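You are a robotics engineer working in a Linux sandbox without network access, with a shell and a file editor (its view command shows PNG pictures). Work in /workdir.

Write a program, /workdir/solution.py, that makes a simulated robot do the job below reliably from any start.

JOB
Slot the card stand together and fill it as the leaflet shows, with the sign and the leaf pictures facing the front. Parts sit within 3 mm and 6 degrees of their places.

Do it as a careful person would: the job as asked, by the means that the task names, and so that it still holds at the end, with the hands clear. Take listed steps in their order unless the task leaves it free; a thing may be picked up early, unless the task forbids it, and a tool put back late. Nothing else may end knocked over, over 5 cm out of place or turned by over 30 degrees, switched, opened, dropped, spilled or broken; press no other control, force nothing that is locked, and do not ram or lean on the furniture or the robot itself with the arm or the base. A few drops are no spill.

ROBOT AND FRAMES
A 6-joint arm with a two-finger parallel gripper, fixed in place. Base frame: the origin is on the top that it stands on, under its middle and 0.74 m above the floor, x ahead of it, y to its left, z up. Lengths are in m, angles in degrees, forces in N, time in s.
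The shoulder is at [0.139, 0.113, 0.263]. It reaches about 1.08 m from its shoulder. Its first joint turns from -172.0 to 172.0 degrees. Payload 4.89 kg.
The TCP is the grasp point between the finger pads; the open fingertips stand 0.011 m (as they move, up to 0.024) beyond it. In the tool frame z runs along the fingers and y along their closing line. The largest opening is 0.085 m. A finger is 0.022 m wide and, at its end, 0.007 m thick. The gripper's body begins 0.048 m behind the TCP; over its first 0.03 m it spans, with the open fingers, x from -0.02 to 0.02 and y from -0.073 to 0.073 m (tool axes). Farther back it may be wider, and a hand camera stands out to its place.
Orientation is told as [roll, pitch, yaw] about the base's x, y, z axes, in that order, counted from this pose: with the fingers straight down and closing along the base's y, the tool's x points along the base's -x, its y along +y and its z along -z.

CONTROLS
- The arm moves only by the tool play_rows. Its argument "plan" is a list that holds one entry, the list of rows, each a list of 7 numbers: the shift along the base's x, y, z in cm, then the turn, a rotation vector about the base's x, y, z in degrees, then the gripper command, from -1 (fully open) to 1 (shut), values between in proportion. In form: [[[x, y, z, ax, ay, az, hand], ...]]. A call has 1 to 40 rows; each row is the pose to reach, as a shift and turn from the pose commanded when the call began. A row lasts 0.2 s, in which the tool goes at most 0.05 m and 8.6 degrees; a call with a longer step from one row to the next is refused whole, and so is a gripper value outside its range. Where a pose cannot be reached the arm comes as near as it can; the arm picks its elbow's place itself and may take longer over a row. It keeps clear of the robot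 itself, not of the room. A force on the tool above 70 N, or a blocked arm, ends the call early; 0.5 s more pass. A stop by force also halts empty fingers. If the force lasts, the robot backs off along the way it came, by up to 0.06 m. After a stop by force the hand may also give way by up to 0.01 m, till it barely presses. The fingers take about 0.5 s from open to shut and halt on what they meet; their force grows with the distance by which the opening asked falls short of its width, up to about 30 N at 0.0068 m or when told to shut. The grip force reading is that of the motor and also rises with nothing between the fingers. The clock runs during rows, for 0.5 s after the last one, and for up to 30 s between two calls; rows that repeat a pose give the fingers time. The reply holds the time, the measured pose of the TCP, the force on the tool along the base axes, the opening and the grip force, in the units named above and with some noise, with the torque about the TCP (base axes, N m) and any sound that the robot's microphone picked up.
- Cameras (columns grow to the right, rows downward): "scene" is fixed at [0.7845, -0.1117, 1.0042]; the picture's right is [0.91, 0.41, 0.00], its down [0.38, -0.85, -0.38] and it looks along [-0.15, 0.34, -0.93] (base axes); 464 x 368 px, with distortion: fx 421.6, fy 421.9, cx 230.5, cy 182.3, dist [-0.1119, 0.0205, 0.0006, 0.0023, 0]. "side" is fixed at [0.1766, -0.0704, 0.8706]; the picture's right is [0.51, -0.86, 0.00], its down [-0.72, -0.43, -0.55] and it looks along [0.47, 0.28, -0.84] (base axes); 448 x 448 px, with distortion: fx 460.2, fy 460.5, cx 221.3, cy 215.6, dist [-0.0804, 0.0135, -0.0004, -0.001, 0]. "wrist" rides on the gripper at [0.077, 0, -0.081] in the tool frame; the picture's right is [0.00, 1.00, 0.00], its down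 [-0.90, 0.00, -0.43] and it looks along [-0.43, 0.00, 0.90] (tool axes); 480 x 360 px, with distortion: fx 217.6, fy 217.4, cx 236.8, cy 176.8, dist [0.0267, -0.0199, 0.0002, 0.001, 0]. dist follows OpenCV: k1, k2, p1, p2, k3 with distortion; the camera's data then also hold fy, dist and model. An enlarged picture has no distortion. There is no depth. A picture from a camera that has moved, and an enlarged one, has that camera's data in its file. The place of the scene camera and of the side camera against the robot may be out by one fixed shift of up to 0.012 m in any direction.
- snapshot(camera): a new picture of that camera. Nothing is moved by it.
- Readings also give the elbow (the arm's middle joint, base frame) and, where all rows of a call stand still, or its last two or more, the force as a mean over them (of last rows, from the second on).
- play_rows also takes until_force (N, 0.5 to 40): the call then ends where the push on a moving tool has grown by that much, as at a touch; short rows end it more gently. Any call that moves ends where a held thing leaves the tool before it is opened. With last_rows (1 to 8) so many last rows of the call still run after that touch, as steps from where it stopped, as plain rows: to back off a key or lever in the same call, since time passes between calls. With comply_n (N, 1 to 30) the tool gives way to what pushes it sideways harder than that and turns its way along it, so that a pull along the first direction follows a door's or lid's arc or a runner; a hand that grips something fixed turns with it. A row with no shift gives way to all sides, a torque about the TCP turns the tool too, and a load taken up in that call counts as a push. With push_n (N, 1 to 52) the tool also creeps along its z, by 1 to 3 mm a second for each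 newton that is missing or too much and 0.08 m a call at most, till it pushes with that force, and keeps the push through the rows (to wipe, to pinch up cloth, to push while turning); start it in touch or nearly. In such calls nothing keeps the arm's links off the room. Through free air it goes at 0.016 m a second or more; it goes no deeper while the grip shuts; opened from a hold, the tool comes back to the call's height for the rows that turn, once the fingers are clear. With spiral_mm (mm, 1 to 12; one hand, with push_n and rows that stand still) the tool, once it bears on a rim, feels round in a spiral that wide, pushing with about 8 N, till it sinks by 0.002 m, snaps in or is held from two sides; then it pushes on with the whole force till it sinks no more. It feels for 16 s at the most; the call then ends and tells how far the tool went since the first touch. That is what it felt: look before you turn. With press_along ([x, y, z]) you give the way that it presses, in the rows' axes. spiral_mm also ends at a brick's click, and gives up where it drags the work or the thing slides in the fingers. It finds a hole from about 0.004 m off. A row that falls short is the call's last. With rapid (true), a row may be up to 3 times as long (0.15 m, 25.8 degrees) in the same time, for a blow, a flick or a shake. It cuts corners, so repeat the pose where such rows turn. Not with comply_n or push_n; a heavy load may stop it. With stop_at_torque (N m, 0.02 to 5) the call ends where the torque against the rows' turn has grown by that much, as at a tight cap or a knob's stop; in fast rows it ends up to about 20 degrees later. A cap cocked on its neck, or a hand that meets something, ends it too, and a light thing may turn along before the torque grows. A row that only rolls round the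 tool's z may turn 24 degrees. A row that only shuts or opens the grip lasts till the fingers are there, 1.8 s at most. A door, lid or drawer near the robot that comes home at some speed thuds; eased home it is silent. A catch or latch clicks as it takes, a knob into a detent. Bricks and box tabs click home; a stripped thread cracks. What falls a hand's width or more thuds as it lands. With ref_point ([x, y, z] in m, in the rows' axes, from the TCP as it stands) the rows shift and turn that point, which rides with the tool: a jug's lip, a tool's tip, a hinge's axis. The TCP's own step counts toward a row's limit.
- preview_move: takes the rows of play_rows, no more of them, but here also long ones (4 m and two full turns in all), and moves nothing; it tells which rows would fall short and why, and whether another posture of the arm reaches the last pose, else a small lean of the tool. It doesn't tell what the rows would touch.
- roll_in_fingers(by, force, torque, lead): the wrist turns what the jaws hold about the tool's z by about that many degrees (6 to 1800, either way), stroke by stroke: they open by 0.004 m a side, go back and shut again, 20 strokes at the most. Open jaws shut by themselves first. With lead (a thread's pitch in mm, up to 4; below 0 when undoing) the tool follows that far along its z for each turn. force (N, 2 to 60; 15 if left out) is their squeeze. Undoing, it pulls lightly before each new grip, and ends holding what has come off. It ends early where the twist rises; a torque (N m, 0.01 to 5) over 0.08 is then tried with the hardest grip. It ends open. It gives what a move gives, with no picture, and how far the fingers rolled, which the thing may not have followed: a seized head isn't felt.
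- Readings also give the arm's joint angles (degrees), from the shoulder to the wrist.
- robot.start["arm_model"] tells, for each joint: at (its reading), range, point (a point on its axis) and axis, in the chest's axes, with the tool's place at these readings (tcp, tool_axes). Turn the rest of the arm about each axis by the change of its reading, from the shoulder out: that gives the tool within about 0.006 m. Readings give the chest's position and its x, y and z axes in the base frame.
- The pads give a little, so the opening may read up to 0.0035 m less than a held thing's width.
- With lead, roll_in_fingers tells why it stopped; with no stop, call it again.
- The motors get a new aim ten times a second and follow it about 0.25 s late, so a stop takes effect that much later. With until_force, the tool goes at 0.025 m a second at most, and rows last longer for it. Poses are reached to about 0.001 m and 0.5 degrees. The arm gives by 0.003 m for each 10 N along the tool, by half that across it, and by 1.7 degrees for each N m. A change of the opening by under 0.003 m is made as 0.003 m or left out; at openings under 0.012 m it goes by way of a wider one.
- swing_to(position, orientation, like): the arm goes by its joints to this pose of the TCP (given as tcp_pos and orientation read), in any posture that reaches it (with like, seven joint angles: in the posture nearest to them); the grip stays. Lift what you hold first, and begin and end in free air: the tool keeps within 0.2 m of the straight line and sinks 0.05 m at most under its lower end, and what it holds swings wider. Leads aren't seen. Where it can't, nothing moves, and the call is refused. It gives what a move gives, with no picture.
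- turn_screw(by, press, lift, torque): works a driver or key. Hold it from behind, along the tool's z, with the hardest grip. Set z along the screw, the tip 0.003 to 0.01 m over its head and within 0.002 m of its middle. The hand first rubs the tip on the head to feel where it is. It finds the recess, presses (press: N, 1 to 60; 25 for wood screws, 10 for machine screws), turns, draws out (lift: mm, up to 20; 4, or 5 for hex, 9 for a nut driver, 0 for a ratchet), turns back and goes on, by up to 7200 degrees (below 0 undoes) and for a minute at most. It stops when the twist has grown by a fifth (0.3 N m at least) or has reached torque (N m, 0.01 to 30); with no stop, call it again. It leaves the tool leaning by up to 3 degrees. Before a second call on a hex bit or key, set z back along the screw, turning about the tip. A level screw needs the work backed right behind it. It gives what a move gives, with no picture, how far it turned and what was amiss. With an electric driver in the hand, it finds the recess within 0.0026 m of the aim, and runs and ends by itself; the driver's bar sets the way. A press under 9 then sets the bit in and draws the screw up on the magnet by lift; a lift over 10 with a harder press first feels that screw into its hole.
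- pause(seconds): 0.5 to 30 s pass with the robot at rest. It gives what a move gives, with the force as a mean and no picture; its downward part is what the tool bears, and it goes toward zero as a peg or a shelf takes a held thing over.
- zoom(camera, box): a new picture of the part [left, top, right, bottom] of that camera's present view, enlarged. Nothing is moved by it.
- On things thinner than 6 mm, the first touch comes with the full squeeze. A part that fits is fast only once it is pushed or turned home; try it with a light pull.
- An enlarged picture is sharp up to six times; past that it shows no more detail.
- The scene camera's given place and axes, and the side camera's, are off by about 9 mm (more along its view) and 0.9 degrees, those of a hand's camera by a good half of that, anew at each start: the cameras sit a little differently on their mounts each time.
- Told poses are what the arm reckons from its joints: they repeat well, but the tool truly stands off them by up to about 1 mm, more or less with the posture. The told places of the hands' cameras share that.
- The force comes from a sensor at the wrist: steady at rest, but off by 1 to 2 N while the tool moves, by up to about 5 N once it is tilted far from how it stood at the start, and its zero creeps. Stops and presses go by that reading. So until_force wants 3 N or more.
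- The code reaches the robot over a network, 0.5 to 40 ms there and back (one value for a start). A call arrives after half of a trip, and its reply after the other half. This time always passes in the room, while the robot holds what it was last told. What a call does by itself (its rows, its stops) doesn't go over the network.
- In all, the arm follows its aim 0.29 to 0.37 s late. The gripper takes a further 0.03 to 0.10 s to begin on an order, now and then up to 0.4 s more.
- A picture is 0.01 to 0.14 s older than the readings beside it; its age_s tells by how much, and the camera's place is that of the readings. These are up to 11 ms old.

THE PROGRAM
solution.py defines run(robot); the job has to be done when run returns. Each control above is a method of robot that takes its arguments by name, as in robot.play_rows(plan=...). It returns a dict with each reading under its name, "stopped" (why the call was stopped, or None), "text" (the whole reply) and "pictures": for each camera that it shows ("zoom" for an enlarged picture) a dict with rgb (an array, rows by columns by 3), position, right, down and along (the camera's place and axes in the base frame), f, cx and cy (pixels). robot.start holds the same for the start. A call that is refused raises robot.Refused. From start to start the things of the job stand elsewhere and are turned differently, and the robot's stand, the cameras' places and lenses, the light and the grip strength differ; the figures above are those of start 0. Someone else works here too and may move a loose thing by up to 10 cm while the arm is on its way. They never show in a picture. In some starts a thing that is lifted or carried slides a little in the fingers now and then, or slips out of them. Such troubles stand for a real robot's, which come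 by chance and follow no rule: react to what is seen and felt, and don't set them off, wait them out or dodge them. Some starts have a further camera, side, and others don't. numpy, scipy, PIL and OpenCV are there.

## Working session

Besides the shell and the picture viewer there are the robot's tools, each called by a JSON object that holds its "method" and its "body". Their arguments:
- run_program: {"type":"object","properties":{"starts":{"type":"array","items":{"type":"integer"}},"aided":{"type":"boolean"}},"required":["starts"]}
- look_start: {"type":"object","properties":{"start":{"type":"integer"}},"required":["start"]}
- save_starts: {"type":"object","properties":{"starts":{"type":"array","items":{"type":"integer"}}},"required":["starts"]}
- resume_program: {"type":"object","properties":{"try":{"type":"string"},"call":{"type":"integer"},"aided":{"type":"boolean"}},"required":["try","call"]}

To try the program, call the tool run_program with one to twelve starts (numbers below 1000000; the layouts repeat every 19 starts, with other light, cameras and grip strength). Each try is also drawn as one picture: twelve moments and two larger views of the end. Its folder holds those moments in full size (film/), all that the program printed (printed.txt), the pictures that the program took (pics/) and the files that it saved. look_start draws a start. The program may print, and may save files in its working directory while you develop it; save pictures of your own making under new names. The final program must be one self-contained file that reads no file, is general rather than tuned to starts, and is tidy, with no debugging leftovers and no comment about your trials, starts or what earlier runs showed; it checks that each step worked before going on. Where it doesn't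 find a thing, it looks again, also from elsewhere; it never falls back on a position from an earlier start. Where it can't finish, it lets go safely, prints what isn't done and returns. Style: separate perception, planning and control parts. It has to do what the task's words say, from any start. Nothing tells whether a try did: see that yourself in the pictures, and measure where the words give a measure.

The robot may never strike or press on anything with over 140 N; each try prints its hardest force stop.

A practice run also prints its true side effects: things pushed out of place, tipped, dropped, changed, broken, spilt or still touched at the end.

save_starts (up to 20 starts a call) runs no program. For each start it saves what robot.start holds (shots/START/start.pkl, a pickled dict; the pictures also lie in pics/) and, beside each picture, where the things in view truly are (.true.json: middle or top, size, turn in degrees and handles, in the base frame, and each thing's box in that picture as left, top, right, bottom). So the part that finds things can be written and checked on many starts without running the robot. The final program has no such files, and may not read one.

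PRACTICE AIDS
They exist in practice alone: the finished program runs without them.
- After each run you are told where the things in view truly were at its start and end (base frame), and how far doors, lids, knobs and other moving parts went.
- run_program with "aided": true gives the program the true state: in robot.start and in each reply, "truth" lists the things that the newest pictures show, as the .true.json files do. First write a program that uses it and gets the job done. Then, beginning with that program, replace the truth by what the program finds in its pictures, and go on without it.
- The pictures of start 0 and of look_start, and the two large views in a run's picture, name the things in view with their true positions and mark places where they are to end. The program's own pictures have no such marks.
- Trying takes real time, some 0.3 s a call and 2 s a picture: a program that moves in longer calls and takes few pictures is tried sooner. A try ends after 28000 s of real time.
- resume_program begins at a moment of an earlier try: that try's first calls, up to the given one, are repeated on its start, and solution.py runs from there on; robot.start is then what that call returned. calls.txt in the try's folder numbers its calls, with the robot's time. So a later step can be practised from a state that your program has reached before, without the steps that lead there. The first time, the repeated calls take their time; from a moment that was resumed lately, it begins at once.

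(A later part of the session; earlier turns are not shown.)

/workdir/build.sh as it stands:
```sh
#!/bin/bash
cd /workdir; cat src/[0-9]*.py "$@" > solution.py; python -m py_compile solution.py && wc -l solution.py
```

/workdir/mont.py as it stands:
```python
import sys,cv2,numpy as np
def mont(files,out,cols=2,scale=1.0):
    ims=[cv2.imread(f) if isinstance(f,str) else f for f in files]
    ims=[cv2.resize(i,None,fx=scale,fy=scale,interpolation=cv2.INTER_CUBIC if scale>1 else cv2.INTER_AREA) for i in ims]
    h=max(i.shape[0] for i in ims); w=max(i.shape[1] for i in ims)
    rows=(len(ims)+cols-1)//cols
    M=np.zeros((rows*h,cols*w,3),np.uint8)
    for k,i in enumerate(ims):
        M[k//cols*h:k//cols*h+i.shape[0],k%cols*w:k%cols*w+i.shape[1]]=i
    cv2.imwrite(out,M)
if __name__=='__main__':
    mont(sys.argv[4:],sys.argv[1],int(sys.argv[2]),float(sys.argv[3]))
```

```bash
cd /workdir && cat src/3_view.py
```

```text
# ======================================================================================
# Perception: pictures and model fitting
# ======================================================================================

GAMMA = 2.2
DIRECTIONS = 12
COLOURS = {  # hue from and to in degrees, saturation from and to
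    "wood": (6, 58, 0.14, 0.72), "red": (-22, 12, 0.5, 1), "yellow": (35, 62, 0.6, 1),
    "green": (70, 145, 0.28, 1), "purple": (255, 325, 0.28, 1), "teal": (150, 202, 0.27, 1)}


def distance_to(mask):
    return cv2.distanceTransform((~mask).astype(np.uint8), cv2.DIST_L2, 3)


def direction_bin(normals):
    return np.round(np.arctan2(normals[..., 1], normals[..., 0]) * DIRECTIONS / np.pi).astype(int) % DIRECTIONS


def told_pose(picture):
    axes = np.array([picture["right"], picture["down"], picture["along"]], float).T
    return pose(picture["position"], Rotation.from_matrix(axes).as_rotvec())


class View:
    """A picture with its camera; a hand camera and the fingers in its way ride on a tool pose."""

    def __init__(self, picture, tool=None, camera=np.eye(4), fingers=Solid()):
        self.tool = told_pose(picture) if tool is None else tool
        self.pose = self.tool @ camera
        self.blind = fingers.at(self.tool)
        self.rgb = np.ascontiguousarray(picture["rgb"])
        self.size = np.array(self.rgb.shape[1::-1])
        self.focal = np.array([picture["f"], picture.get("fy", picture["f"])], float)
        self.centre = np.array([picture["cx"], picture["cy"]], float)
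        self.lens = np.array(picture.get("dist", np.zeros(5)), float)

    @property
    def eye(self):
        return self.pose[:3, 3]

    def pixels(self, seen):
        """Where points given in the camera's own frame lie in the picture."""
        flat = np.clip(seen[..., :2] / np.maximum(seen[..., 2:], 1e-4), -1.6, 1.6)
        if self.lens.any():
            k1, k2, p1, p2, k3 = self.lens
            x, y = flat[..., 0], flat[..., 1]
            r2 = np.minimum(x * x + y * y, 2.2)
            scale = 1 + r2 * (k1 + r2 * (k2 + r2 * k3))
            flat = np.stack([x * scale + 2 * p1 * x * y + p2 * (r2 + 2 * x * x),
                             y * scale + 2 * p2 * x * y + p1 * (r2 + 2 * y * y)], -1)
        return flat * self.focal + self.centre

    def project(self, points):
        return self.pixels(apply(inverse(self.pose), points))

    def contains(self, pixels, border=0):
        return ((pixels >= border) & (pixels <= self.size - 1 - border)).all(-1)

    def look_up(self, image, pixels):
        """The values of an image, or a stack of them, at the nearest pixels."""
        column, row = np.moveaxis(np.clip(np.round(pixels), 0, self.size - 1).astype(int), -1, 0)
        return image[..., row, column]

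    @cached_property
    def hsv(self):
        return cv2.cvtColor(cv2.GaussianBlur(self.rgb.astype(np.float32) / 255, (0, 0), 0.7), cv2.COLOR_RGB2HSV)

    def coloured(self, *colours):
        """Which pixels have one of these colours."""
        hue, saturation, value = np.moveaxis(self.hsv, -1, 0)
        return np.any([((hue - first) % 360 < last - first) & (saturation >= palest) & (saturation <= deepest)
                       for first, last, palest, deepest in map(COLOURS.get, colours)], 0) & (value > 0.1)

    @cached_property
    def edge_distances(self):
        """For each direction, the distance in pixels to the nearest edge of a coloured thing."""
        smooth = cv2.GaussianBlur(self.rgb.astype(np.float32), (0, 0), 0.8)
        slopes = np.stack([cv2.Sobel(smooth, cv2.CV_32F, 1, 0), cv2.Sobel(smooth, cv2.CV_32F, 0, 1)], -1)
        channel = (slopes ** 2).sum(-1).argmax(-1)
        slopes = np.take_along_axis(slopes, channel[..., None, None], 2)[:, :, 0]
        edges = cv2.Canny(slopes[..., 0].astype(np.int16), slopes[..., 1].astype(np.int16),
                          26, 44, L2gradient=True) > 0
        edges &= distance_to(self.coloured(*COLOURS)) < 2.5
        bins = direction_bin(slopes)
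        return np.array([distance_to(edges & ((bins - k + 1) % DIRECTIONS <= 2)) for k in range(DIRECTIONS)])

    def edge_misses(self, pixels, normals):
        """The distance from each pixel to the nearest edge with about that normal."""
        column, row = np.moveaxis(np.clip(np.round(pixels), 0, self.size - 1).astype(int), -1, 0)
        return self.edge_distances[direction_bin(normals), row, column]

    @cached_property
    def open_sight(self):
        """Which pixels look past the robot."""
        coarse = grid(np.arange(3, self.size[1], 6), np.arange(3, self.size[0], 6))[:, ::-1]
        rays = np.c_[(coarse - self.centre) / self.focal, np.ones(len(coarse))]
        hidden = self.blind.hides(apply(self.pose, rays), self.eye).reshape(len(np.unique(coarse[:, 1])), -1)
        hidden = cv2.dilate(hidden.astype(np.uint8), np.ones((3, 3)))
        return cv2.resize(hidden, tuple(self.size), interpolation=cv2.INTER_NEAREST) == 0

    def sees(self, pixels):
        return self.contains(pixels, 2) & self.look_up(self.open_sight, pixels)

    def scale(self, points):
        """Pixels to a metre at these points."""
        return self.focal[0] / np.maximum(apply(inverse(self.pose), points)[..., 2], 1e-3)

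    def across(self, points, tangents):
        """The pixels of edge points and the edges' normals in the picture."""
        pixels = self.project(points)
        along = unit(self.project(points + 0.1 * MM * tangents) - pixels)
        return pixels, np.stack([-along[..., 1], along[..., 0]], -1)

    def visible(self, shape, others=Solid()):
        """Which of a placed shape's edge points show as edges of their own."""
        pixels, normals = self.across(shape.points, shape.tangents)
        sight = unit(self.eye - shape.points)
        squareness = np.einsum("nfk,nk->nf", shape.normals, sight)
        facing = squareness > 0
        widths = abs(np.einsum("nfk,nk->nf", self.project(shape.points[:, None] + shape.spans)
                               - pixels[:, None], normals))
        crowded = ((widths < 3) & (facing.all(1)[:, None] | (facing & (squareness < 0.08)))).any(1)
        end_on = abs((shape.tangents * sight).sum(1)) > 0.992
        shown = facing.any(1) & ~crowded & ~end_on & self.contains(pixels, 4)
        lifted = shape.points[shown] + 0.3 * MM * shape.normals[shown].sum(1)
        shown[shown] = ~Solid.union([shape.solid, others, self.blind]).hides(lifted, self.eye)
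        return shown

    def find_edges(self, pixels, normals, reach):
        """Offsets along the normals to the nearest clear edge within reach; NaN if there is none."""
        spacing, flank = 0.5, 5
        half = int(np.ceil(reach / spacing)) + flank + 1
        offsets = spacing * np.arange(-half, half + 1)
        line = pixels[:, None] + offsets[:, None] * normals[:, None]
        along = np.stack([normals[:, 1], -normals[:, 0]], -1)[:, None]
        image = self.rgb.astype(np.float32)
        profile = np.mean([cv2.remap(image, (line + k * along).astype(np.float32), None,
                                     cv2.INTER_LINEAR, borderMode=cv2.BORDER_REPLICATE)
                           for k in (-1, 0, 1)], 0)
        slope = np.linalg.norm(gaussian_filter1d(profile, 1.6, axis=1, order=1), axis=2) / spacing
        peaks = (slope >= np.roll(slope, 1, 1)) & (slope > np.roll(slope, -1, 1))
        peaks &= (slope > 3) & (abs(offsets) <= reach)
        merit = peaks * np.sqrt(slope) * np.exp(-(offsets / reach) ** 2)
        best = np.clip(merit.argmax(1), flank, 2 * half - flank)
        window = best[:, None] + np.arange(-flank, flank + 1)
        light = (profile[np.arange(len(best))[:, None], window] / 255) ** GAMMA
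        step = light[:, -1] - light[:, 0]
        risen = np.einsum("nsc,nc->ns", light - light[:, :1], step) / ((step ** 2).sum(1)[:, None] + 1e-9)
        correction = spacing * (flank + 0.5 - np.clip(risen, -0.2, 1.2).sum(1))
        return np.where(peaks.any(1), offsets[best] + np.clip(correction, -1, 1), np.nan)


@dataclass
class Fit:
    """A fitted pose, the share of its edge points that lie on edges, and how many these are."""
    pose: np.ndarray
    support: float
    count: int


@dataclass
class Match:
    """Edge points of a shape, and the pixels of the edges that were found for them in a view."""
    view: View
    edges: Shape
    targets: np.ndarray
    normals: np.ndarray
    noise: np.ndarray
    windows: np.ndarray

    def misses(self, part, camera):
        pixels = self.view.pixels(apply(inverse(camera) @ part, self.edges.points))
        return ((pixels - self.targets) * self.normals).sum(1)


def adjust(shape, views, arrange, spread, others=Solid(), reaches=(3 * MM, 1.5 * MM), slack=0.1 * MM):
    """Find the parameters that lay a shape's edges on those in the views.

    arrange(parameters, view) gives the poses of the shape and of the camera. The parameters
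    begin at zero and are expected within `spread`. Edges are sought within each of the `reaches`
    in turn, and last within the `slack` by which model and views may disagree.
    Returns them with the share and the number of the edge points that were confirmed. In the
    share, the edges along each of the shape's axes count alike.
    """
    spread = np.asarray(spread, float)
    parameters = np.zeros(len(spread))
    confirmed, directions = np.zeros(0, bool), np.zeros(0, int)

    def misses(values):
        return np.concatenate([match.misses(*arrange(values, match.view)) for match in matches])

    for reach in (*reaches, 0):
        matches = []
        for view in views:
            part, view.pose = arrange(parameters, view)
            placed = shape.at(part)
            shown = view.visible(placed, others)
            if shown.any():
                pixels, normals = view.across(placed.points[shown], placed.tangents[shown])
                scale = view.scale(placed.points[shown])
                window = max(2.5, max(reach, 2.5 * slack) * np.median(scale))
                targets = pixels + view.find_edges(pixels, normals, window)[:, None] * normals
                matches.append(Match(view, shape.only(shown), targets, normals,
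                                     np.hypot(0.35, slack * scale), np.full(len(scale), window)))
        if not matches:
            break
        noise = np.concatenate([match.noise for match in matches])
        windows = np.concatenate([match.windows for match in matches])
        for narrowing in (1, 0.7, 0.5, 0.5):
            errors = misses(parameters)
            found = np.isfinite(errors)
            slopes = np.stack([(misses(parameters + 1e-5 * axis) - errors) / 1e-5
                               for axis in np.eye(len(spread))], 1)[found]
            limit = np.maximum(3.5 * noise, 1.5 * narrowing * windows)[found]
            weights = np.maximum(1 - (errors[found] / limit) ** 2, 0) ** 2 / noise[found] ** 2 / 4
            parameters -= np.linalg.solve(slopes.T * weights @ slopes + np.diag(spread ** -2),
                                          slopes.T * weights @ errors[found] + parameters / spread ** 2)
        confirmed = abs(misses(parameters)) < 2.5 * noise
        directions = np.concatenate([abs(match.edges.tangents).argmax(1) for match in matches])
    for view in views:
        view.pose = arrange(parameters, view)[1]
    weights = np.minimum(16 / np.bincount(directions)[directions], 1)
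    return parameters, weights @ confirmed / max(weights.sum(), 1), int(confirmed.sum())


def fit_pose(shape, guess, views, spread, **options):
    """Refine a shape's pose; spread is the leeway along and about the shape's own axes."""
    def arrange(values, view):
        return guess @ pose(values[:3], values[3:]), view.pose

    values, support, count = adjust(shape, views, arrange, spread, **options)
    return Fit(guess @ pose(values[:3], values[3:]), support, count)
```

```bash
cd /workdir && cat src/4_search.py
```

```text
# ======================================================================================
# Perception: searching
# ======================================================================================

def spread_out(shape, count):
    """That many of a shape's edge points, far from one another."""
    chosen, distances = [], np.linalg.norm(shape.points - shape.points.mean(0), axis=1)
    for _ in range(min(count, len(shape.points))):
        chosen.append(distances.argmax())
        away = np.linalg.norm(shape.points - shape.points[chosen[-1]], axis=1)
        distances = away if len(chosen) == 1 else np.minimum(distances, away)
    return shape.only(chosen)


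def edge_scores(shape, frames, views, tolerance):
    """How well the shape's edges meet edges in the views at each of these poses, from 0 to 1."""
    total, seen = np.zeros(len(frames)), np.zeros(len(frames))
    for first in range(0, len(frames), 4000):
        part = slice(first, first + 4000)
        turns = frames[part, :3, :3].transpose(0, 2, 1)
        points, tangents = shape.points @ turns + frames[part, None, :3, 3], shape.tangents @ turns
        for view in views:
            pixels, normals = view.across(points, tangents)
            misses = view.edge_misses(pixels, normals)
            shown = view.sees(pixels)
            total[part] += (shown / (1 + (misses / (1 + tolerance * view.scale(points))) ** 2)).sum(1)
            seen[part] += shown.sum(1)
    return total / np.maximum(seen, len(shape.points))


def best_distinct(frames, scores, count, distance, angle):
    """The best-scoring poses, leaving out any that is close to a better one."""
    chosen, scores = [], scores.copy()
    while len(chosen) < count and len(scores) and scores.max() > 0:
        best = frames[scores.argmax()]
        chosen.append(best)
        near = np.linalg.norm(frames[:, :3, 3] - best[:3, 3], axis=1) < distance
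        alike = np.einsum("nij,ij->n", frames[:, :3, :3], best[:3, :3]) > 1 + 2 * np.cos(angle)
        scores[near & alike] = 0
    return chosen


def plane_scores(views, colours, plane, places, tolerance):
    """For places on a plane, how well an edge in each direction meets edges of these colours."""
    points = apply(plane, places)
    angles = np.pi * np.arange(DIRECTIONS) / DIRECTIONS
    total, seen = np.zeros((DIRECTIONS, len(points)), np.float32), np.zeros(len(points), np.float32)
    for view in views:
        pixels = view.project(points)
        shown = view.sees(pixels)
        pixels, limits = pixels[shown], 1 + tolerance * view.scale(points[shown])
        runs = [view.project(points[shown] + 0.1 * MM * axis) - pixels for axis in plane[:3, :2].T]
        normals = (np.cos(angles)[:, None, None] * runs[0] + np.sin(angles)[:, None, None] * runs[1]) @ [[0, 1], [-1, 0]]
        misses = np.maximum(view.edge_misses(pixels, normals), view.look_up(distance_to(view.coloured(*colours)), pixels) - 1)
        total[:, shown] += 1 / (1 + (misses / limits) ** 2)
        seen += shown
    return total / np.maximum(seen, 1)


def search_ground(shape, colours, views, grounds, extent, yaws, count, cell=3 * MM):
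    """The likeliest poses of a shape that rests on one of the planes, within +-extent on it.

    Every place and yaw is scored by the shape's level upper edges; the best are scored again
    without rounding.
    """
    upper = shape.only((shape.normals[..., 2].max(1) > 0.99) & (abs(shape.tangents[:, 2]) < 0.01))
    probes = spread_out(upper, 36)
    heights = probes.points[:, 2].round(3)
    border = int(np.linalg.norm(probes.points[:, :2], axis=1).max() / cell) + 2
    xs, ys = (steps(reach + border * cell, cell) for reach in extent)
    frames, rough = [], []
    for ground in grounds:
        maps = {height: plane_scores(views, colours, ground, grid(xs, ys, [height]), cell).reshape(-1, len(xs), len(ys))
                for height in set(heights)}
        for yaw in yaws:
            turned = pose(turn=[0, 0, yaw])
            shifts = np.round(apply(turned, probes.points)[:, :2] / cell).astype(int) + border
            score = sum(maps[height][direction, i:len(xs) - 2 * border + i, j:len(ys) - 2 * border + j]
                        for (i, j), height, direction
                        in zip(shifts, heights, direction_bin(probes.tangents @ turned[:2, :3].T)))
            i, j = np.nonzero(score >= np.maximum(cv2.dilate(score, np.ones((3, 3))), 0.35 * len(heights)))
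            found = np.repeat(turned[None], len(i), 0)
            found[:, 0, 3], found[:, 1, 3] = xs[i + border], ys[j + border]
            frames.append(ground @ found)
            rough.append(score[i, j])
    frames = np.concatenate(frames)[np.argsort(-np.concatenate(rough))[:3000]]
    scores = edge_scores(spread_out(upper, 90), frames, views, 0.6 * cell)
    return best_distinct(frames, scores, count, 12 * MM, 15 * DEG)


def best_nearby(shape, guess, changes, views, others, tolerance, count=1):
    """Among small changes of a guessed pose, those whose visible edges best meet the views'."""
    frames, scores = guess @ changes, np.zeros(len(changes))
    for view in views:
        shown = shape.only(view.visible(shape.at(guess), others))
        if len(shown.points):
            scores += edge_scores(spread_out(shown, 70), frames, [view], tolerance) * min(len(shown.points), 70)
    return best_distinct(frames, scores, count, 2 * MM, 2 * DEG) or [guess]


NUDGES = np.array([pose([x, y, 0], [0, 0, yaw])
                   for x, y, yaw in grid(steps(6 * MM, 1 * MM), steps(4 * MM, 0.8 * MM), steps(3 * DEG, 1 * DEG))])


def fit_standing(shape, guess, views, spread, others=Solid(), slack=0.2 * MM):
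    """Fit a shape that stands within some millimetres of the guess."""
    start = best_nearby(shape, guess, NUDGES, views, others, 0.7 * MM)[0]
    reaches = (5 * MM, 2.5 * MM) if spread[2] > 5 * MM else (2.2 * MM,)
    return fit_pose(shape, start, views, spread, others=others, reaches=reaches, slack=slack)


def fit_all(shape, guesses, views, spread, **options):
    """The fits from all these guesses, the best first."""
    fits = [fit_standing(shape, guess, views, spread, **options) for guess in guesses]
    return sorted(fits, key=lambda fit: -fit.support * min(fit.count, 120))


def calibrate(shape, views, sightings):
    """The hand camera's pose on the tool, and the fit of the level shape that tells it.

    `sightings` are the shape's poses as each of the views has it. They give the first estimate,
    which the edges in the views then refine.
    """
    level = pose(sightings[0][:3, 3], [0, 0, yaw_of(sightings[0])])
    on_tool = inverse(views[0].tool) @ views[0].pose
    seen = [inverse(view.pose) @ sighting for view, sighting in zip(views, sightings)]
    corners = grid([-0.05, 0.05], [-0.05, 0.05], [0])
    spread = np.array([20 * MM] * 3 + [3 * DEG] + [8 * MM] * 3 + [1 * DEG] * 3)

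    def poses(values):
        return level @ pose(values[:3], [0, 0, values[3]]), on_tool @ pose(values[4:7], values[7:])

    def misses(values):
        part, camera = poses(values)
        apart = [apply(view.tool @ camera @ frame, corners) - apply(part, corners) for view, frame in zip(views, seen)]
        return np.r_[np.ravel(apart) / MM, values / spread]

    def arrange(values, view):
        part, camera = poses(rough + values)
        return part, view.tool @ camera

    rough = least_squares(misses, np.zeros(len(spread)), x_scale=spread).x
    values, support, count = adjust(shape, views, arrange, spread, slack=0.12 * MM)
    part, camera = poses(rough + values)
    return camera, Fit(part, support, count)


def face_points(part):
    """Points spread over a part's front and back face, clear of its rim and of its holder."""
    length, thickness, height = part.size
    points = grid(steps(length / 2, 2 * MM), [0], np.arange(HOLDER_HEIGHT + 6 * MM, height, 2 * MM))
    inside = [part.shape.solid.clearance(points + shift) < 1e-6 for shift in 7 * MM * grid([-1, 1], [0], [-1, 1])]
    return [points[np.all(inside, 0)] + [0, side * (thickness / 2 + 0.2 * MM), 0] for side in (-1, 1)]


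@dataclass
class Face:
    """What a broad face shows: the share of each colour, and how much print stands out on it."""
    colours: dict
    contrast: float


def read_faces(part, frame, views, others):
    """The front and the back face, each from the view that shows most of it; None if none does."""
    faces = []
    for side, points in zip((-1, 1), face_points(part)):
        points, face, most = apply(frame, points), None, 0
        for view in views:
            pixels = view.project(points)
            squareness = unit(view.eye - points) @ frame[:3, 1] * side
            shown = view.sees(pixels) & (squareness > 0.15) & ~others.hides(points, view.eye)
            area = (shown * squareness * view.scale(points) ** 2).sum()
            if shown.mean() > 0.3 and area > most:
                dark, pale = np.percentile(view.look_up(view.rgb.min(2), pixels[shown]), [12, 88])
                colours = {name: view.look_up(view.coloured(name), pixels[shown]).mean() for name in COLOURS}
                face, most = Face(colours, (pale - dark) / (pale + dark + 30)), area
        faces.append(face)
    return faces


# ======================================================================================
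# Perception: recognising the kit
# ======================================================================================

ALL_ROUND = np.arange(-180, 180, 3) * DEG
ON_THE_TABLE = [4 * MM, 4 * MM, 1 * MM, 0.15 * DEG, 0.15 * DEG, 3 * DEG]
IN_A_HOLDER = [4 * MM, 4 * MM, 1 * MM, 1 * DEG, 0.3 * DEG, 3 * DEG]
UNCALIBRATED = [10 * MM, 10 * MM, 10 * MM, 1.2 * DEG, 1.2 * DEG, 4 * DEG]
IN_THE_FINGERS = [3 * MM, 1.2 * MM, 3 * MM, 0.05 * DEG, 3 * DEG, 0.5 * DEG]
HALF_TURN = pose(turn=[0, 0, np.pi])
PRINT_CONTRAST = 0.25
PAD = pose([0, 0, 13 * MM])
SLIDES = np.array([PAD @ pose([x, 0, z], [0, pitch, 0]) @ inverse(PAD) for x, z, pitch in
                   grid(steps(12 * MM, 1 * MM), steps(15 * MM, 1.5 * MM), steps(15 * DEG, 1 * DEG))])


def spot_base(shape, view):
    """Where a fixed camera's picture of the whole table may show the base, the likeliest first."""
    table = pose([0.55, 0, 10 * MM])
    guesses = search_ground(shape, ["wood"], [view], [table], (0.55, 0.9), ALL_ROUND, 12, cell=4 * MM)
    fits = [fit_pose(shape, guess, [view], [10 * MM, 10 * MM, 2 * MM, 0.01, 0.01, 0.08], reaches=(10 * MM,))
            for guess in guesses]
    frames, scores = np.array([fit.pose for fit in fits]), np.array([fit.support * fit.count for fit in fits])
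    return best_distinct(frames, scores, 3, 0.1, np.pi)


def find_stand(bench, views, near, extent, spread=ON_THE_TABLE, held=Solid()):
    """The fit of the stand within some distance of a level pose, or None."""
    boxes = [part.shape.solid.at(part.seat) for part in bench.placed if not part.slotted]
    frame = bench.frame()
    shape = Shape(frame.edges, Solid.union([frame.solid] + boxes))
    grounds = [raised(near, lift) for lift in steps(1.5 * spread[2], 5 * MM)]
    guesses = search_ground(shape, ["wood"], views, grounds, (extent, extent), ALL_ROUND, 8) if extent else [near]
    fits = fit_all(shape, guesses, views, spread, others=held)
    least = 0.7 if bench.placed else 0.86
    return next((fit for fit in fits if fit.support > least and fit.count > 70), None)


def recognise(part, frame, views, others):
    """The pose of a thing of the part's shape, turned to suit its print; None if it isn't that part."""
    faces = read_faces(part, frame, views, others)
    seen = [face for face in faces if face is not None]
    if not part.printed:
        return frame if seen and all(face.colours["teal"] < 0.15 for face in seen) else None
    if not seen or (part.slotted and max(face.colours[part.colour] for face in seen) < 0.15):
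        return None
    front, back = (PRINT_CONTRAST if face is None else face.contrast for face in faces)
    return frame if front > back else frame @ HALF_TURN


def find_parts(bench, wanted, views, near, extent):
    """Give poses to those of the wanted parts that stand upright within some distance of `near`."""
    guesses = {}
    for part in wanted:
        kind = part.shape, part.colour
        if kind not in guesses:
            colours = {part.colour, "wood"} if part.slotted else [part.colour]
            yaws = ALL_ROUND[abs(ALL_ROUND) <= np.pi / 2] if part.symmetric else ALL_ROUND
            guesses[kind] = search_ground(part.exposed, colours, views, [near], (extent, extent), yaws, 12)
        others, core = bench.solid(without=[part]), np.mean(face_points(part), 0)
        free = [guess for guess in guesses[kind] if others.clearance(apply(guess, core)).min() > 2 * MM]
        fits = fit_all(part.exposed, free, views, IN_A_HOLDER, others=others, slack=part.rounding)
        poses = (recognise(part, fit.pose, views, others) for fit in fits if fit.support > 0.75 and fit.count > 55)
        part.pose = next((frame for frame in poses if frame is not None), None)


def fit_held(part, held, views):
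    """The fit of a held part in the tool's frame; `held` is where it last was in that frame."""
    shape, tool = part.shape.at(held), views[0].tool
    guesses = [tool] + best_nearby(shape, tool, SLIDES, views, Solid(), 0.5 * MM, count=6)
    fits = [fit_pose(shape, guess, views, IN_THE_FINGERS, reaches=(1.8 * MM, 0.8 * MM), slack=0.6 * part.rounding)
            for guess in guesses]
    best = max(fits, key=lambda fit: fit.support - 0.03 * (fit is not fits[0]))
    return Fit(inverse(tool) @ best.pose @ held, best.support, best.count)
```

```bash
cd /workdir && cat src/5_plan.py src/6_control.py
```

```text
# ======================================================================================
# Planning
# ======================================================================================

class Kinematics:
    """The arm's joints, as told by the robot's own model of them."""
    TURNING = [0, 1, 3, 4, 5, 6]
    LEAST_ELBOW = 14 * DEG

    def __init__(self, start):
        model = start["arm_model"]
        chest = pose(start["chest position"])
        chest[:3, :3] = np.array(start["chest axes"]).T
        self.zero = DEG * np.array(model["at"])[self.TURNING]
        self.limits = DEG * np.array(model["range"])[self.TURNING] + [3 * DEG, -3 * DEG]
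        self.limits[2, 0] = self.LEAST_ELBOW
        self.points = apply(chest, model["point"])[self.TURNING]
        self.axes = unit(np.array(model["axis"])[self.TURNING] @ chest[:3, :3].T)
        self.tool = pose(start["tcp_pos"]) @ orientation_of(start)

    def forward(self, joints):
        """The tool's pose, and a point on each joint's axis with that axis."""
        frame, points, axes = np.eye(4), [], []
        for point, axis, angle in zip(self.points, self.axes, joints - self.zero):
            points.append(apply(frame, point))
            axes.append(frame[:3, :3] @ axis)
            frame = frame @ pose(point, axis * angle) @ pose(-point)
        return frame @ self.tool, np.array(points), np.array(axes)

    def solve(self, goal, seed=None):
        """The joints that reach a tool pose in the arm's working posture, or None."""
        joints = np.array(self.zero if seed is None else seed)
        for _ in range(40):
            tool, points, axes = self.forward(joints)
            error = np.r_[goal[:3, 3] - tool[:3, 3], 0.3 * turn_of(goal @ inverse(tool))]
            if np.linalg.norm(error) < 0.3 * MM:
                return joints
            slopes = np.hstack([np.cross(axes, tool[:3, 3] - points), 0.3 * axes]).T
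            change = np.linalg.solve(slopes.T @ slopes + 1e-5 * np.eye(6), slopes.T @ error)
            joints = np.clip(joints + change / max(1, abs(change).max() / 0.4), *self.limits.T)
        return None

    def body(self, joints):
        """Centres and radii of balls that cover the forearm, the wrist and the hand's body."""
        tool, points, axes = self.forward(joints)
        elbow, wrist, bend, roll = points[2:]
        down = unit(roll - bend)
        links = [(elbow, wrist, 0.042),
                 (wrist - 0.02 * unit(bend - wrist), bend, 0.043),
                 (bend - 0.02 * down, roll, 0.043),
                 (roll, apply(tool, [0, 0, -0.11]), 0.043),
                 (apply(tool, [0, 0, -0.11]), apply(tool, [0, 0, -0.085]), 0.038),
                 (apply(tool, [0.04, 0, -0.11]), apply(tool, [0.083, 0, -0.093]), 0.024)]
        centres, radii = [], []
        for start, end, radius in links:
            count = 2 + int(np.linalg.norm(end - start) / 0.025)
            centres.append(np.linspace(start, end, count))
            radii.append(np.full(count, radius))
        return np.concatenate(centres), np.concatenate(radii)


def orientation_of(reading):
    turn = Rotation.from_euler("xyz", reading["orientation"], degrees=True).as_rotvec()
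    return pose(turn=turn) @ FINGERS_DOWN


def hand_pose(position, yaw, lean=0.0):
    """The tool with its camera toward `yaw + 180 degrees`, its fingers leaning toward `yaw`."""
    return pose(position, [0, 0, yaw]) @ pose(turn=[0, -lean, 0]) @ FINGERS_DOWN


def viewpoint(target, distance, yaw, lean=0.0, above_axis=0.0):
    """The tool pose whose camera sees the target from that distance, by an angle above its axis."""
    tool = hand_pose([0, 0, 0], yaw, lean)
    slant = CAMERA_SLANT - above_axis
    sight = CAMERA_PLACE + distance * np.array([-np.sin(slant), 0, np.cos(slant)])
    return shifted(tool, target - apply(tool, sight))


def path_poses(start, waypoints, step, turn_step):
    """Poses along straight lines through the waypoints, no farther apart than the steps."""
    poses = []
    for goal in waypoints:
        distance, angle = gap(start, goal)
        count = int(np.ceil(max(distance / step, angle / turn_step, 1e-6)))
        poses += [blend(start, goal, k / count) for k in range(1, count + 1)]
        start = goal
    return poses



def viewpoints(kinematics, target, heading, choices, above_axis=9 * DEG):
    """Those viewpoints that the arm reaches, out of (distance, yaw from heading, lean) in degrees."""
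    tools = (viewpoint(target, distance, heading + yaw * DEG, lean * DEG, above_axis)
             for distance, yaw, lean in choices)
    return [tool for tool in tools if kinematics.solve(tool) is not None]


def route(kinematics, start, goal, height):
    """Waypoints that lead up, across with the TCP at least that high where the arm can, and down."""
    def via(frame):
        lifts = np.arange(height - frame[2, 3], 0, -8 * MM)
        return next((raised(frame, lift) for lift in lifts if kinematics.solve(raised(frame, lift)) is not None), frame)

    middle = blend(start, goal, 0.5)
    ends = [kinematics.solve(frame) for frame in (start, goal)]
    if all(joints is not None for joints in ends):
        middle[:3, :3] = kinematics.forward(np.mean(ends, 0))[0][:3, :3]
    return [via(start), via(middle), via(goal), goal]


def grasps(part):
    """Tool poses in a part's frame that pinch its faces from above, the most upright first."""
    x, z = part.pinch
    leans = [(0, 0), (8, 5), (14, 12), (19, 20), (23, 28), (26, 36), (30, 38)] if part.symmetric else [(0, 0)]
    for (lean, offset), yaw in itertools.product(leans, (0, np.pi)):
        tips = [x - offset * MM * np.cos(yaw), 0, z + FINGER_WIDTH / 2 * np.sin(lean * DEG)]
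        yield hand_pose(tips, yaw, lean * DEG) @ pose([0, 0, -fingertip(part.size[1])])


def choose_grasp(kinematics, bench, part):
    """A grasp with which the arm reaches the part and its seat, and lifts it clear at both; or None."""
    seat = bench.base @ part.seat
    places = [part.pose, raised(part.pose, BOX_HEIGHT + 25 * MM), seat, raised(seat, part.entry + 35 * MM)]
    for grasp in grasps(part):
        if all(kinematics.solve(place @ grasp) is not None for place in places):
            return grasp
    return None


# ======================================================================================
# Control: the arm and its camera
# ======================================================================================

class Setback(Exception):
    """A step didn't work, and may work when it is begun anew."""


class Arm:
    """Moves the tool by poses in the base frame and keeps the newest reading."""
    MOST_ROWS = 40

    def __init__(self, robot):
        self.robot = robot
        self.kinematics = Kinematics(robot.start)
        self.reading = robot.start
        self.opening = self.width

    @property
    def tool(self):
        return pose(self.reading["tcp_pos"]) @ orientation_of(self.reading)

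    @property
    def width(self):
        return self.reading["width"]

    def play(self, poses, **options):
        """Play the poses as rows. Returns whether they ran to their end."""
        command = float(np.clip(1 - 2 * self.opening / FULL_OPENING, -1, 1))
        start = self.tool
        for first in range(0, len(poses), self.MOST_ROWS):
            chunk = poses[first:first + self.MOST_ROWS]
            rows = [[*(100 * (goal[:3, 3] - start[:3, 3])).tolist(),
                     *(turn_of(goal @ inverse(start)) / DEG).tolist(), command] for goal in chunk]
            self.reading = self.robot.play_rows(plan=[rows], **options)
            if self.reading["stopped"]:
                return False
            start = chunk[-1]
        return True

    def move(self, *waypoints, step=30 * MM, **options):
        poses = path_poses(self.tool, waypoints, step, 6 * DEG)
        return self.play(poses + poses[-1:], **options)

    def travel(self, goal, height):
        if not self.move(*route(self.kinematics, self.tool, goal, height)):
            raise Setback(f"the arm was stopped on its way: {self.reading['stopped']}")

    def set_opening(self, opening):
        self.opening = opening
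        self.play([self.tool] * 3)


class Eyes:
    """Takes pictures with the hand camera, and knows how that camera sits on the tool."""

    def __init__(self, robot, arm):
        self.robot, self.arm = robot, arm
        self.sample = robot.start["pictures"]["wrist"]
        self.told = inverse(arm.tool) @ told_pose(self.sample)
        self.camera = self.told

    def view_of(self, picture):
        """The tool's position is taken from the arm's reading, its turn from the finer camera data."""
        tool = told_pose(picture) @ inverse(self.told)
        tool[:3, 3] = self.arm.tool[:3, 3]
        return View(picture, tool, self.camera, finger_solid(self.arm.width))

    def expected(self):
        """The camera as it now stands, without a new picture."""
        return View(self.sample, self.arm.tool, self.camera, finger_solid(self.arm.width))

    def look(self):
        return self.view_of(self.robot.snapshot(camera="wrist")["pictures"]["wrist"])

    def look_at(self, points, margin=15):
        """A picture that is enlarged as far as these points, with a margin in pixels, allow."""
        view = self.expected()
        pixels = np.clip(view.project(points), 0, view.size)
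        low, high = pixels.min(0) - margin, pixels.max(0) + margin
        size = view.size * np.clip(((high - low) / view.size).max(), 1 / 5, 0.95)
        corner = np.clip((low + high - size) / 2, 0, view.size - size)
        box = np.r_[corner, corner + size].round().astype(int).tolist()
        return self.view_of(self.robot.zoom(camera="wrist", box=box)["pictures"]["zoom"])

    def look_at_ends(self, shape, margin=25):
        """Enlarged pictures of a plate's edges across its thickness, before and behind the fingers."""
        local = shape.at(inverse(self.arm.tool))
        shown = self.expected().visible(shape) & (abs(local.tangents[:, 1]) > 0.9)
        ends = [shown & (local.points[:, 0] > 0), shown & (local.points[:, 0] <= 0)]
        return [self.look_at(shape.points[end], margin) for end in ends if end.any()] or [self.look()]
```

```bash
cd /workdir && cat src/7_job.py; cat rec.py; cat dev.py
```

```text
# ======================================================================================
# Control: the job
# ======================================================================================

class Job:
    ATTEMPTS = 5
    CALIBRATION_VIEWS = [(0.27, 0, 0), (0.27, 0, 25), (0.27, 90, 25), (0.24, 90, -10), (0.27, 45, 20)]
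    LOOKOUTS = [(-0.24, -0.02), (0.24, -0.02), (0, -0.15), (-0.45, 0), (0.4, 0), (-0.25, -0.25), (0.25, -0.25)]

    def __init__(self, robot):
        self.robot = robot
        self.arm = Arm(robot)
        self.eyes = Eyes(robot, self.arm)
        self.bench = Bench()
        self.held = None

    def go(self, goal):
        """Take the empty hand to a pose by way of the free air above the kit."""
        self.arm.travel(goal, self.bench.top() + 55 * MM)

    def viewpoints(self, target, choices):
        return viewpoints(self.arm.kinematics, target, yaw_of(self.bench.base), choices)

    # Finding things

    def find_base(self):
        """Find the base in the scene camera's picture and make sure of it from close by."""
        picture = self.robot.start["pictures"]["scene"]
        for spot in spot_base(self.bench.base_shape, View(picture)):
            heading = np.arctan2(spot[1, 3], spot[0, 3])
            for tool in viewpoints(self.arm.kinematics, spot[:3, 3], heading, [(0.36, 0, 10), (0.36, 0, 25)])[:1]:
                self.arm.travel(tool, 0.34)
                fit = find_stand(self.bench, [self.eyes.look()], pose(spot[:3, 3]), 0.15, UNCALIBRATED)
                if fit:
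                    self.bench.base = pose(fit.pose[:3, 3], [0, 0, yaw_of(fit.pose)])
                    return
        raise Setback("the base wasn't found")

    def calibrate(self):
        """Find how the hand camera sits by looking at the base from several sides."""
        bench, sightings, views = self.bench, [], []
        for tool in self.viewpoints(apply(bench.base, [0, 0, BASE_HEIGHT]), self.CALIBRATION_VIEWS):
            self.go(tool)
            view = self.eyes.look_at(apply(bench.base, bench.base_shape.points), margin=22)
            fit = find_stand(bench, [view], bench.base, 0.04, UNCALIBRATED)
            if not fit:
                raise Setback("the base wasn't where it had been")
            sightings.append(fit.pose)
            views.append(view)
        camera, fit = calibrate(bench.base_shape, views, sightings)
        if fit.support < 0.9 or len(views) < 3:
            raise Setback("the views of the base don't agree")
        self.eyes.camera, bench.base = camera, fit.pose

    def look_around(self, place):
        """Two views from different sides of the table around a level pose."""
        views = []
        for yaws in ((75, 60, 45, 30), (5, -20)):
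            choices = [(0.36, yaw, lean) for yaw in yaws for lean in (10, 22, 32)]
            for tool in self.viewpoints(apply(place, [0, 0, 0.04]), choices)[:1]:
                self.go(tool)
                views.append(self.eyes.look_at(apply(place, grid([-0.15, 0.15], [-0.14, 0.14], [0.05])), margin=0))
        return views

    def search(self, wanted):
        """Find these loose parts: first around where they last were, then all round the base."""
        bench = self.bench
        places = [bench.base @ pose([x, y, 0]) for x, y in self.LOOKOUTS]
        for part in wanted:
            if part.pose is not None:
                places.insert(0, shifted(bench.base, [*(part.pose - bench.base)[:2, 3], 0]))
                part.pose = None
        for place in places:
            missing = [part for part in wanted if part.pose is None]
            if missing:
                find_parts(bench, missing, self.look_around(place), place, 0.2)

    def stand_view(self):
        bench = self.bench
        return self.eyes.look_at(apply(bench.base, bench.frame().points), margin=8)

    # Handling one part

    def pick(self, part):
        arm, bench = self.arm, self.bench
        if part.pose is None:
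            self.search([part])
        if part.pose is None:
            raise Setback(f"the {part.name} wasn't found")
        grasp = choose_grasp(arm.kinematics, bench, part)
        if grasp is None:
            raise Setback(f"the {part.name} is out of reach")
        arm.opening = part.size[1] + 24 * MM
        self.go(raised(part.pose @ grasp, 65 * MM))
        views = [self.eyes.look_at(apply(part.pose, part.exposed.points))]
        fit = fit_standing(part.exposed, part.pose, views, IN_A_HOLDER, bench.solid(without=[part]), part.rounding)
        if fit.support < 0.7:
            self.search([part])
            raise Setback(f"the {part.name} wasn't where it had been")
        part.pose = fit.pose
        goal = part.pose @ grasp
        arm.move(raised(goal, 45 * MM))
        if not arm.move(raised(goal, 6 * MM), step=5 * MM, until_force=8):
            arm.move(raised(goal, 65 * MM))
            raise Setback(f"the fingers met something at the {part.name}")
        arm.move(goal)
        arm.set_opening(0)
        if not self.holds(part):
            self.let_go(part)
            raise Setback(f"the fingers missed the {part.name}")
        self.held = inverse(arm.tool) @ part.pose
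        self.held = self.centred(self.held)

    def centred(self, held):
        """A part's pose in the tool's frame once the pads have squared it up between them."""
        result = held.copy()
        normal = held[:3, 1] * np.sign(held[1, 1])
        result[:3, :3] = pose(turn=np.cross(normal, [0, 1, 0]))[:3, :3] @ held[:3, :3]
        result[1, 3] = 0
        return result

    def holds(self, part):
        return -3.5 * MM < self.arm.width - part.size[1] < 2 * MM

    def let_go(self, part):
        self.arm.set_opening(part.size[1] + 10 * MM)
        self.held = None
        self.arm.move(raised(self.arm.tool, 60 * MM))

    def seat_tool(self, part):
        """The tool's pose at which the held part is in its seat."""
        return self.bench.base @ part.seat @ inverse(self.held)

    def carry(self, part):
        arm = self.arm
        hanging = arm.tool[2, 3] - apply(arm.tool @ self.held, part.shape.points)[:, 2].min()
        arm.move(raised(arm.tool, HOLDER_HEIGHT + 8 * MM), step=8 * MM)
        arm.travel(raised(self.seat_tool(part), part.entry + 20 * MM), self.bench.top() + hanging + 20 * MM)

    def aim(self, part):
        """Measure the held part and the stand from the same spot."""
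        bench = self.bench
        if not self.holds(part):
            raise Setback(f"the {part.name} slipped out")
        stand_view = self.stand_view()
        views = self.eyes.look_at_ends(part.shape.at(self.arm.tool @ self.held))
        fit = fit_held(part, self.held, views)
        if fit.support > 0.6:
            self.held = fit.pose
        stand = find_stand(bench, [stand_view], bench.base, 0, held=part.shape.solid.at(stand_view.tool @ self.held))
        if not stand:
            raise Setback("the stand wasn't where it had been")
        bench.base = pose(stand.pose[:3, 3], [0, 0, yaw_of(stand.pose)])

    def insert(self, part):
        arm = self.arm
        goal = self.seat_tool(part)
        for above in (14, 9, 6, 4, 2.5):
            arm.move(raised(goal, part.entry + above * MM))
        arm.move(raised(goal, -3 * MM), step=3 * MM, until_force=5)
        return arm.tool[2, 3] - goal[2, 3]

    def place(self, part):
        self.carry(part)
        for _ in range(3):
            self.aim(part)
            if self.insert(part) < 2 * MM:
                break
            self.arm.move(raised(self.seat_tool(part), part.entry + 20 * MM), step=8 * MM)
        else:
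            raise Setback(f"the {part.name} didn't go in")
        self.let_go(part)
        self.bench.placed.append(part)

    def run(self):
        self.find_base()
        self.calibrate()
        self.search(self.bench.parts)
        for part in self.bench.parts:
            self.pick(part)
            self.place(part)
        self.go(raised(self.arm.tool, 0.08))


def run(robot):
    try:
        Job(robot).run()
    except Setback as setback:
        print("Not done:", setback)


# ---- development recorder ----
import pickle as _pk, time as _tm, traceback as _tb
_LOG=[]; _TR=open('trace.txt','w')
np.set_printoptions(precision=2,suppress=True,linewidth=200)
def _f(T): return str(np.r_[T[:3,3]*1000,turn_of(T)/DEG])
def _t(*a): print(f'[{len(_LOG)-1}]',*a,file=_TR,flush=True)
class _Rec:
    def __init__(s, robot):
        s._r=robot; s.start=robot.start; s.Refused=robot.Refused; _LOG.append(('start',{},robot.start))
    def __getattr__(s,n):
        def call(**k):
            r=getattr(s._r,n)(**k); _LOG.append((n,k,r))
            if r.get('stopped') and 'as much as was asked' not in r['stopped']: _t('   STOP',r['stopped'][:150],r.get('tcp_pos'),r.get('force'),r.get('width'))
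            for key in r:
                if 'sound' in key or 'hear' in key: _t('   SOUND',key,r[key])
            return r
        return call
def _wrap(owner,name,post=None,pre=None):
    d=globals() if owner is None else None
    if (name not in d) if owner is None else not hasattr(owner,name): return
    fn=d[name] if owner is None else getattr(owner,name)
    def w(*a,**k):
        c=pre(*a,**k) if pre else None
        try: r=fn(*a,**k)
        except Exception as e:
            _t(name,'RAISED',repr(e)); raise
        if post: post(r,c,*a,**k)
        return r
    if owner is None: d[name]=w
    else: setattr(owner,name,w)
def _ff(f): return 'None' if f is None else f'{f.support:.2f}/{f.count}'
_wrap(None,'calibrate',lambda r,c,*a:(np.save('cal.npy',[r[0],r[1].pose]),_t('calibrate',(r[0][:3,3]*1000).round(1),_f(r[1].pose),_ff(r[1]))))
_wrap(None,'find_stand',lambda r,c,b,v,near,ext,*a,**k:_t('  stand',ext,_ff(r),'' if r is None else _f(inverse(near)@r.pose)))
_wrap(None,'fit_held',lambda r,c,p,h,v:_t('  held',_ff(r),len(v),_f(inverse(h)@r.pose)))
_wrap(None,'find_parts',lambda r,c,b,w,*a:_t('find_parts',[(p.name[:3],*(1000*(inverse(b.base)@p.pose)[:2,3]).round().astype(int).tolist(),round(yaw_of(inverse(b.base)@p.pose)/DEG)) for p in w if p.pose is not None]))
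_wrap(None,'choose_grasp',lambda r,c,k,b,p,*a:_t('==',p.name,None if r is None else (r[:3,3]*1000).round(),None if r is None else round(np.arccos(-r[2,2].clip(-1,1))/DEG)))
_wrap(Job,'pick',lambda r,c,j,p:_t('  picked w',j.arm.width,'' if c is None else _f(inverse(c)@p.pose)),lambda j,p:p.pose)
_wrap(Job,'insert',lambda r,c,j,p:_t('  insert',r,_f(inverse(j.bench.base@p.seat)@j.arm.tool@j.held),j.arm.reading['force']))
_fs=fit_standing
def fit_standing(*a,**k):
    import sys
    r=_fs(*a,**k); n=sys._getframe(1).f_code.co_name
    if n not in('<listcomp>','fit_all'): _t('    fit',n,_ff(r))
    return r
for _n in ('place','carry','aim','find_base','calibrate'): _wrap(Job,_n)
_run=run
def run(robot):
    r=_Rec(robot); t=_tm.process_time()
    try: _run(r)
    except Exception: _t(_tb.format_exc()); print(_tb.format_exc()[-400:])
    finally:
        _pk.dump(_LOG,open('log.pkl','wb')); print('cpu',round(_tm.process_time()-t),'calls',len(_LOG))
import glob,pickle,cv2,numpy as np,os
np.set_printoptions(precision=2,suppress=True,linewidth=170)
_src=''.join(open(f).read() for f in sorted(glob.glob('/workdir/src/[0-9]*.py')))
open('/tmp/_sol.py','w').write(_src)
exec(compile(_src,'/tmp/_sol.py','exec'))
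from mont import mont
def overlay(view,placed,others=Solid(),scale=2,img=None,col=(0,255,0)):
    im=cv2.resize(view.rgb[:,:,::-1],None,fx=scale,fy=scale,interpolation=cv2.INTER_CUBIC) if img is None else img
    s=view.visible(placed,others)
    if s.any():
        px,n=view.across(placed.points[s],placed.tangents[s]); o=view.find_edges(px,n,2.5)
        for p,k in zip(px,o):
            cv2.circle(im,tuple(int(v) for v in ((p+.5)*scale-.5)*16),20,col if abs(k)<1.2 else (0,0,255),-1,cv2.LINE_AA,4)
    return im
def fmt(T): return np.r_[T[:3,3]*1000,turn_of(T)/DEG]
def tool_of(l):
    T=np.eye(4); T[:3,:3]=l['R']; T[:3,3]=l['p']; return T
def load(run): return pickle.load(open(f'/workdir/runs/{run}/log.pkl','rb'))
def shots(run):
    out=[]; last=None
    for i,(n,k,r) in enumerate(load(run)):
        if 'tcp_pos' in r: last=r
        if n in('snapshot','zoom'):
            out.append(dict(i=i,cam=k['camera'],box=k.get('box'),pic=list(r['pictures'].values())[0],tool=pose(last['tcp_pos'])@orientation_of(last),width=last['width'],truth=r.get('truth')))
    return out
def bgr(s): return s['pic']['rgb'][:,:,::-1].copy()
def pv(t): return pose(np.array(t[:3])*MM,np.array(t[3:])*DEG)
class Run:
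    def __init__(s,run):
        import re
        s.L=load(run); s.S={x['i']:x for x in shots(run)}; st=s.L[0][2]
        s.told=inverse(pose(st['tcp_pos'])@orientation_of(st))@told_pose(st['pictures']['wrist']); s.camera=s.told
        s.trace=open(f'/workdir/runs/{run}/trace.txt').read()
        if os.path.exists(f'/workdir/runs/{run}/cal.npy'): s.camera,s.base=np.load(f'/workdir/runs/{run}/cal.npy')
    def view(s,i):
        x=s.S[i]; T=told_pose(x['pic'])@inverse(s.told); T[:3,3]=x['tool'][:3,3]
        return View(x['pic'],T,s.camera,finger_solid(x['width']))
    def tool(s,i):
        while 'tcp_pos' not in s.L[i][2]: i-=1
        return pose(s.L[i][2]['tcp_pos'])@orientation_of(s.L[i][2])
    def truth(s,i):
        while not s.L[i][2].get('truth'): i-=1
        return s.L[i][2]['truth']
```

```bash
cd /workdir && ./build.sh rec.py && cat t17.py && cat t16.py && cat mont.py && ls runs
```

```text
1337 solution.py
from dev import *
import re,sys,time
rng=np.random.default_rng(0)
for run in sys.argv[1:]:
    R=Run(run); P={p.name:p for p in leaflet()}; o=[]
    for name,g,lean,i,n in re.findall(r'== ([a-z 0-9]+?) \[(.*?)\] (\d+)\n(?:.*\n)*?\[(\d+)\]   held \S+ (\d)',R.trace):
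        p=P[name]; G=[x for x in grasps(p) if round(np.arccos(-x[2,2].clip(-1,1))/DEG)==int(lean)][0]
        vs=[R.view(k) for k in range(int(i)-int(n)+1,int(i)+1)]
        f0=fit_held(p,inverse(G),vs); bad=[]
        for _ in range(4):
            S=PAD@pv([rng.uniform(-8,8),0,rng.uniform(-8,8),0,rng.uniform(-8,8),0])@inverse(PAD)
            f=fit_held(p,S@inverse(G),vs); d,a=gap(f.pose,f0.pose)
            if d>.6*MM or a>.6*DEG: bad.append(f'{d*1000:.1f}/{a/DEG:.1f}@{f.support:.2f}')
        o.append(f'{name[:3]} {f0.support:.2f} '+' '.join(bad))
    print(run,'|'.join(o))
from dev import *
import re,sys,time
rng=np.random.default_rng(0)
for run in sys.argv[1:]:
    R=Run(run); b=Bench(); b.base=R.base; t=time.time()
    for ii,x in(((14,16),-.24),((18,20),.24)):
        find_parts(b,[p for p in b.parts if p.pose is None],[R.view(i) for i in ii],b.base@pose([x,0,0]),.2)
    print(run,round(time.time()-t),[None if p.pose is None else fmt(inverse(b.base)@p.pose)[[0,1]].round().astype(int).tolist() for p in b.parts])
import sys,cv2,numpy as np
def mont(files,out,cols=2,scale=1.0):
    ims=[cv2.imread(f) if isinstance(f,str) else f for f in files]
    ims=[cv2.resize(i,None,fx=scale,fy=scale,interpolation=cv2.INTER_CUBIC if scale>1 else cv2.INTER_AREA) for i in ims]
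    h=max(i.shape[0] for i in ims); w=max(i.shape[1] for i in ims)
    rows=(len(ims)+cols-1)//cols
    M=np.zeros((rows*h,cols*w,3),np.uint8)
    for k,i in enumerate(ims):
        M[k//cols*h:k//cols*h+i.shape[0],k%cols*w:k%cols*w+i.shape[1]]=i
    cv2.imwrite(out,M)
if __name__=='__main__':
    mont(sys.argv[4:],sys.argv[1],int(sys.argv[2]),float(sys.argv[3]))
002_start0
003_start0
004_start0
005_start0
006_start0
007_start1
007_start11
007_start14
007_start2
007_start3
007_start5
008_start0
009_start0
010_start1
010_start2
010_start3
010_start4
010_start5
010_start6
010_start7
010_start8
```

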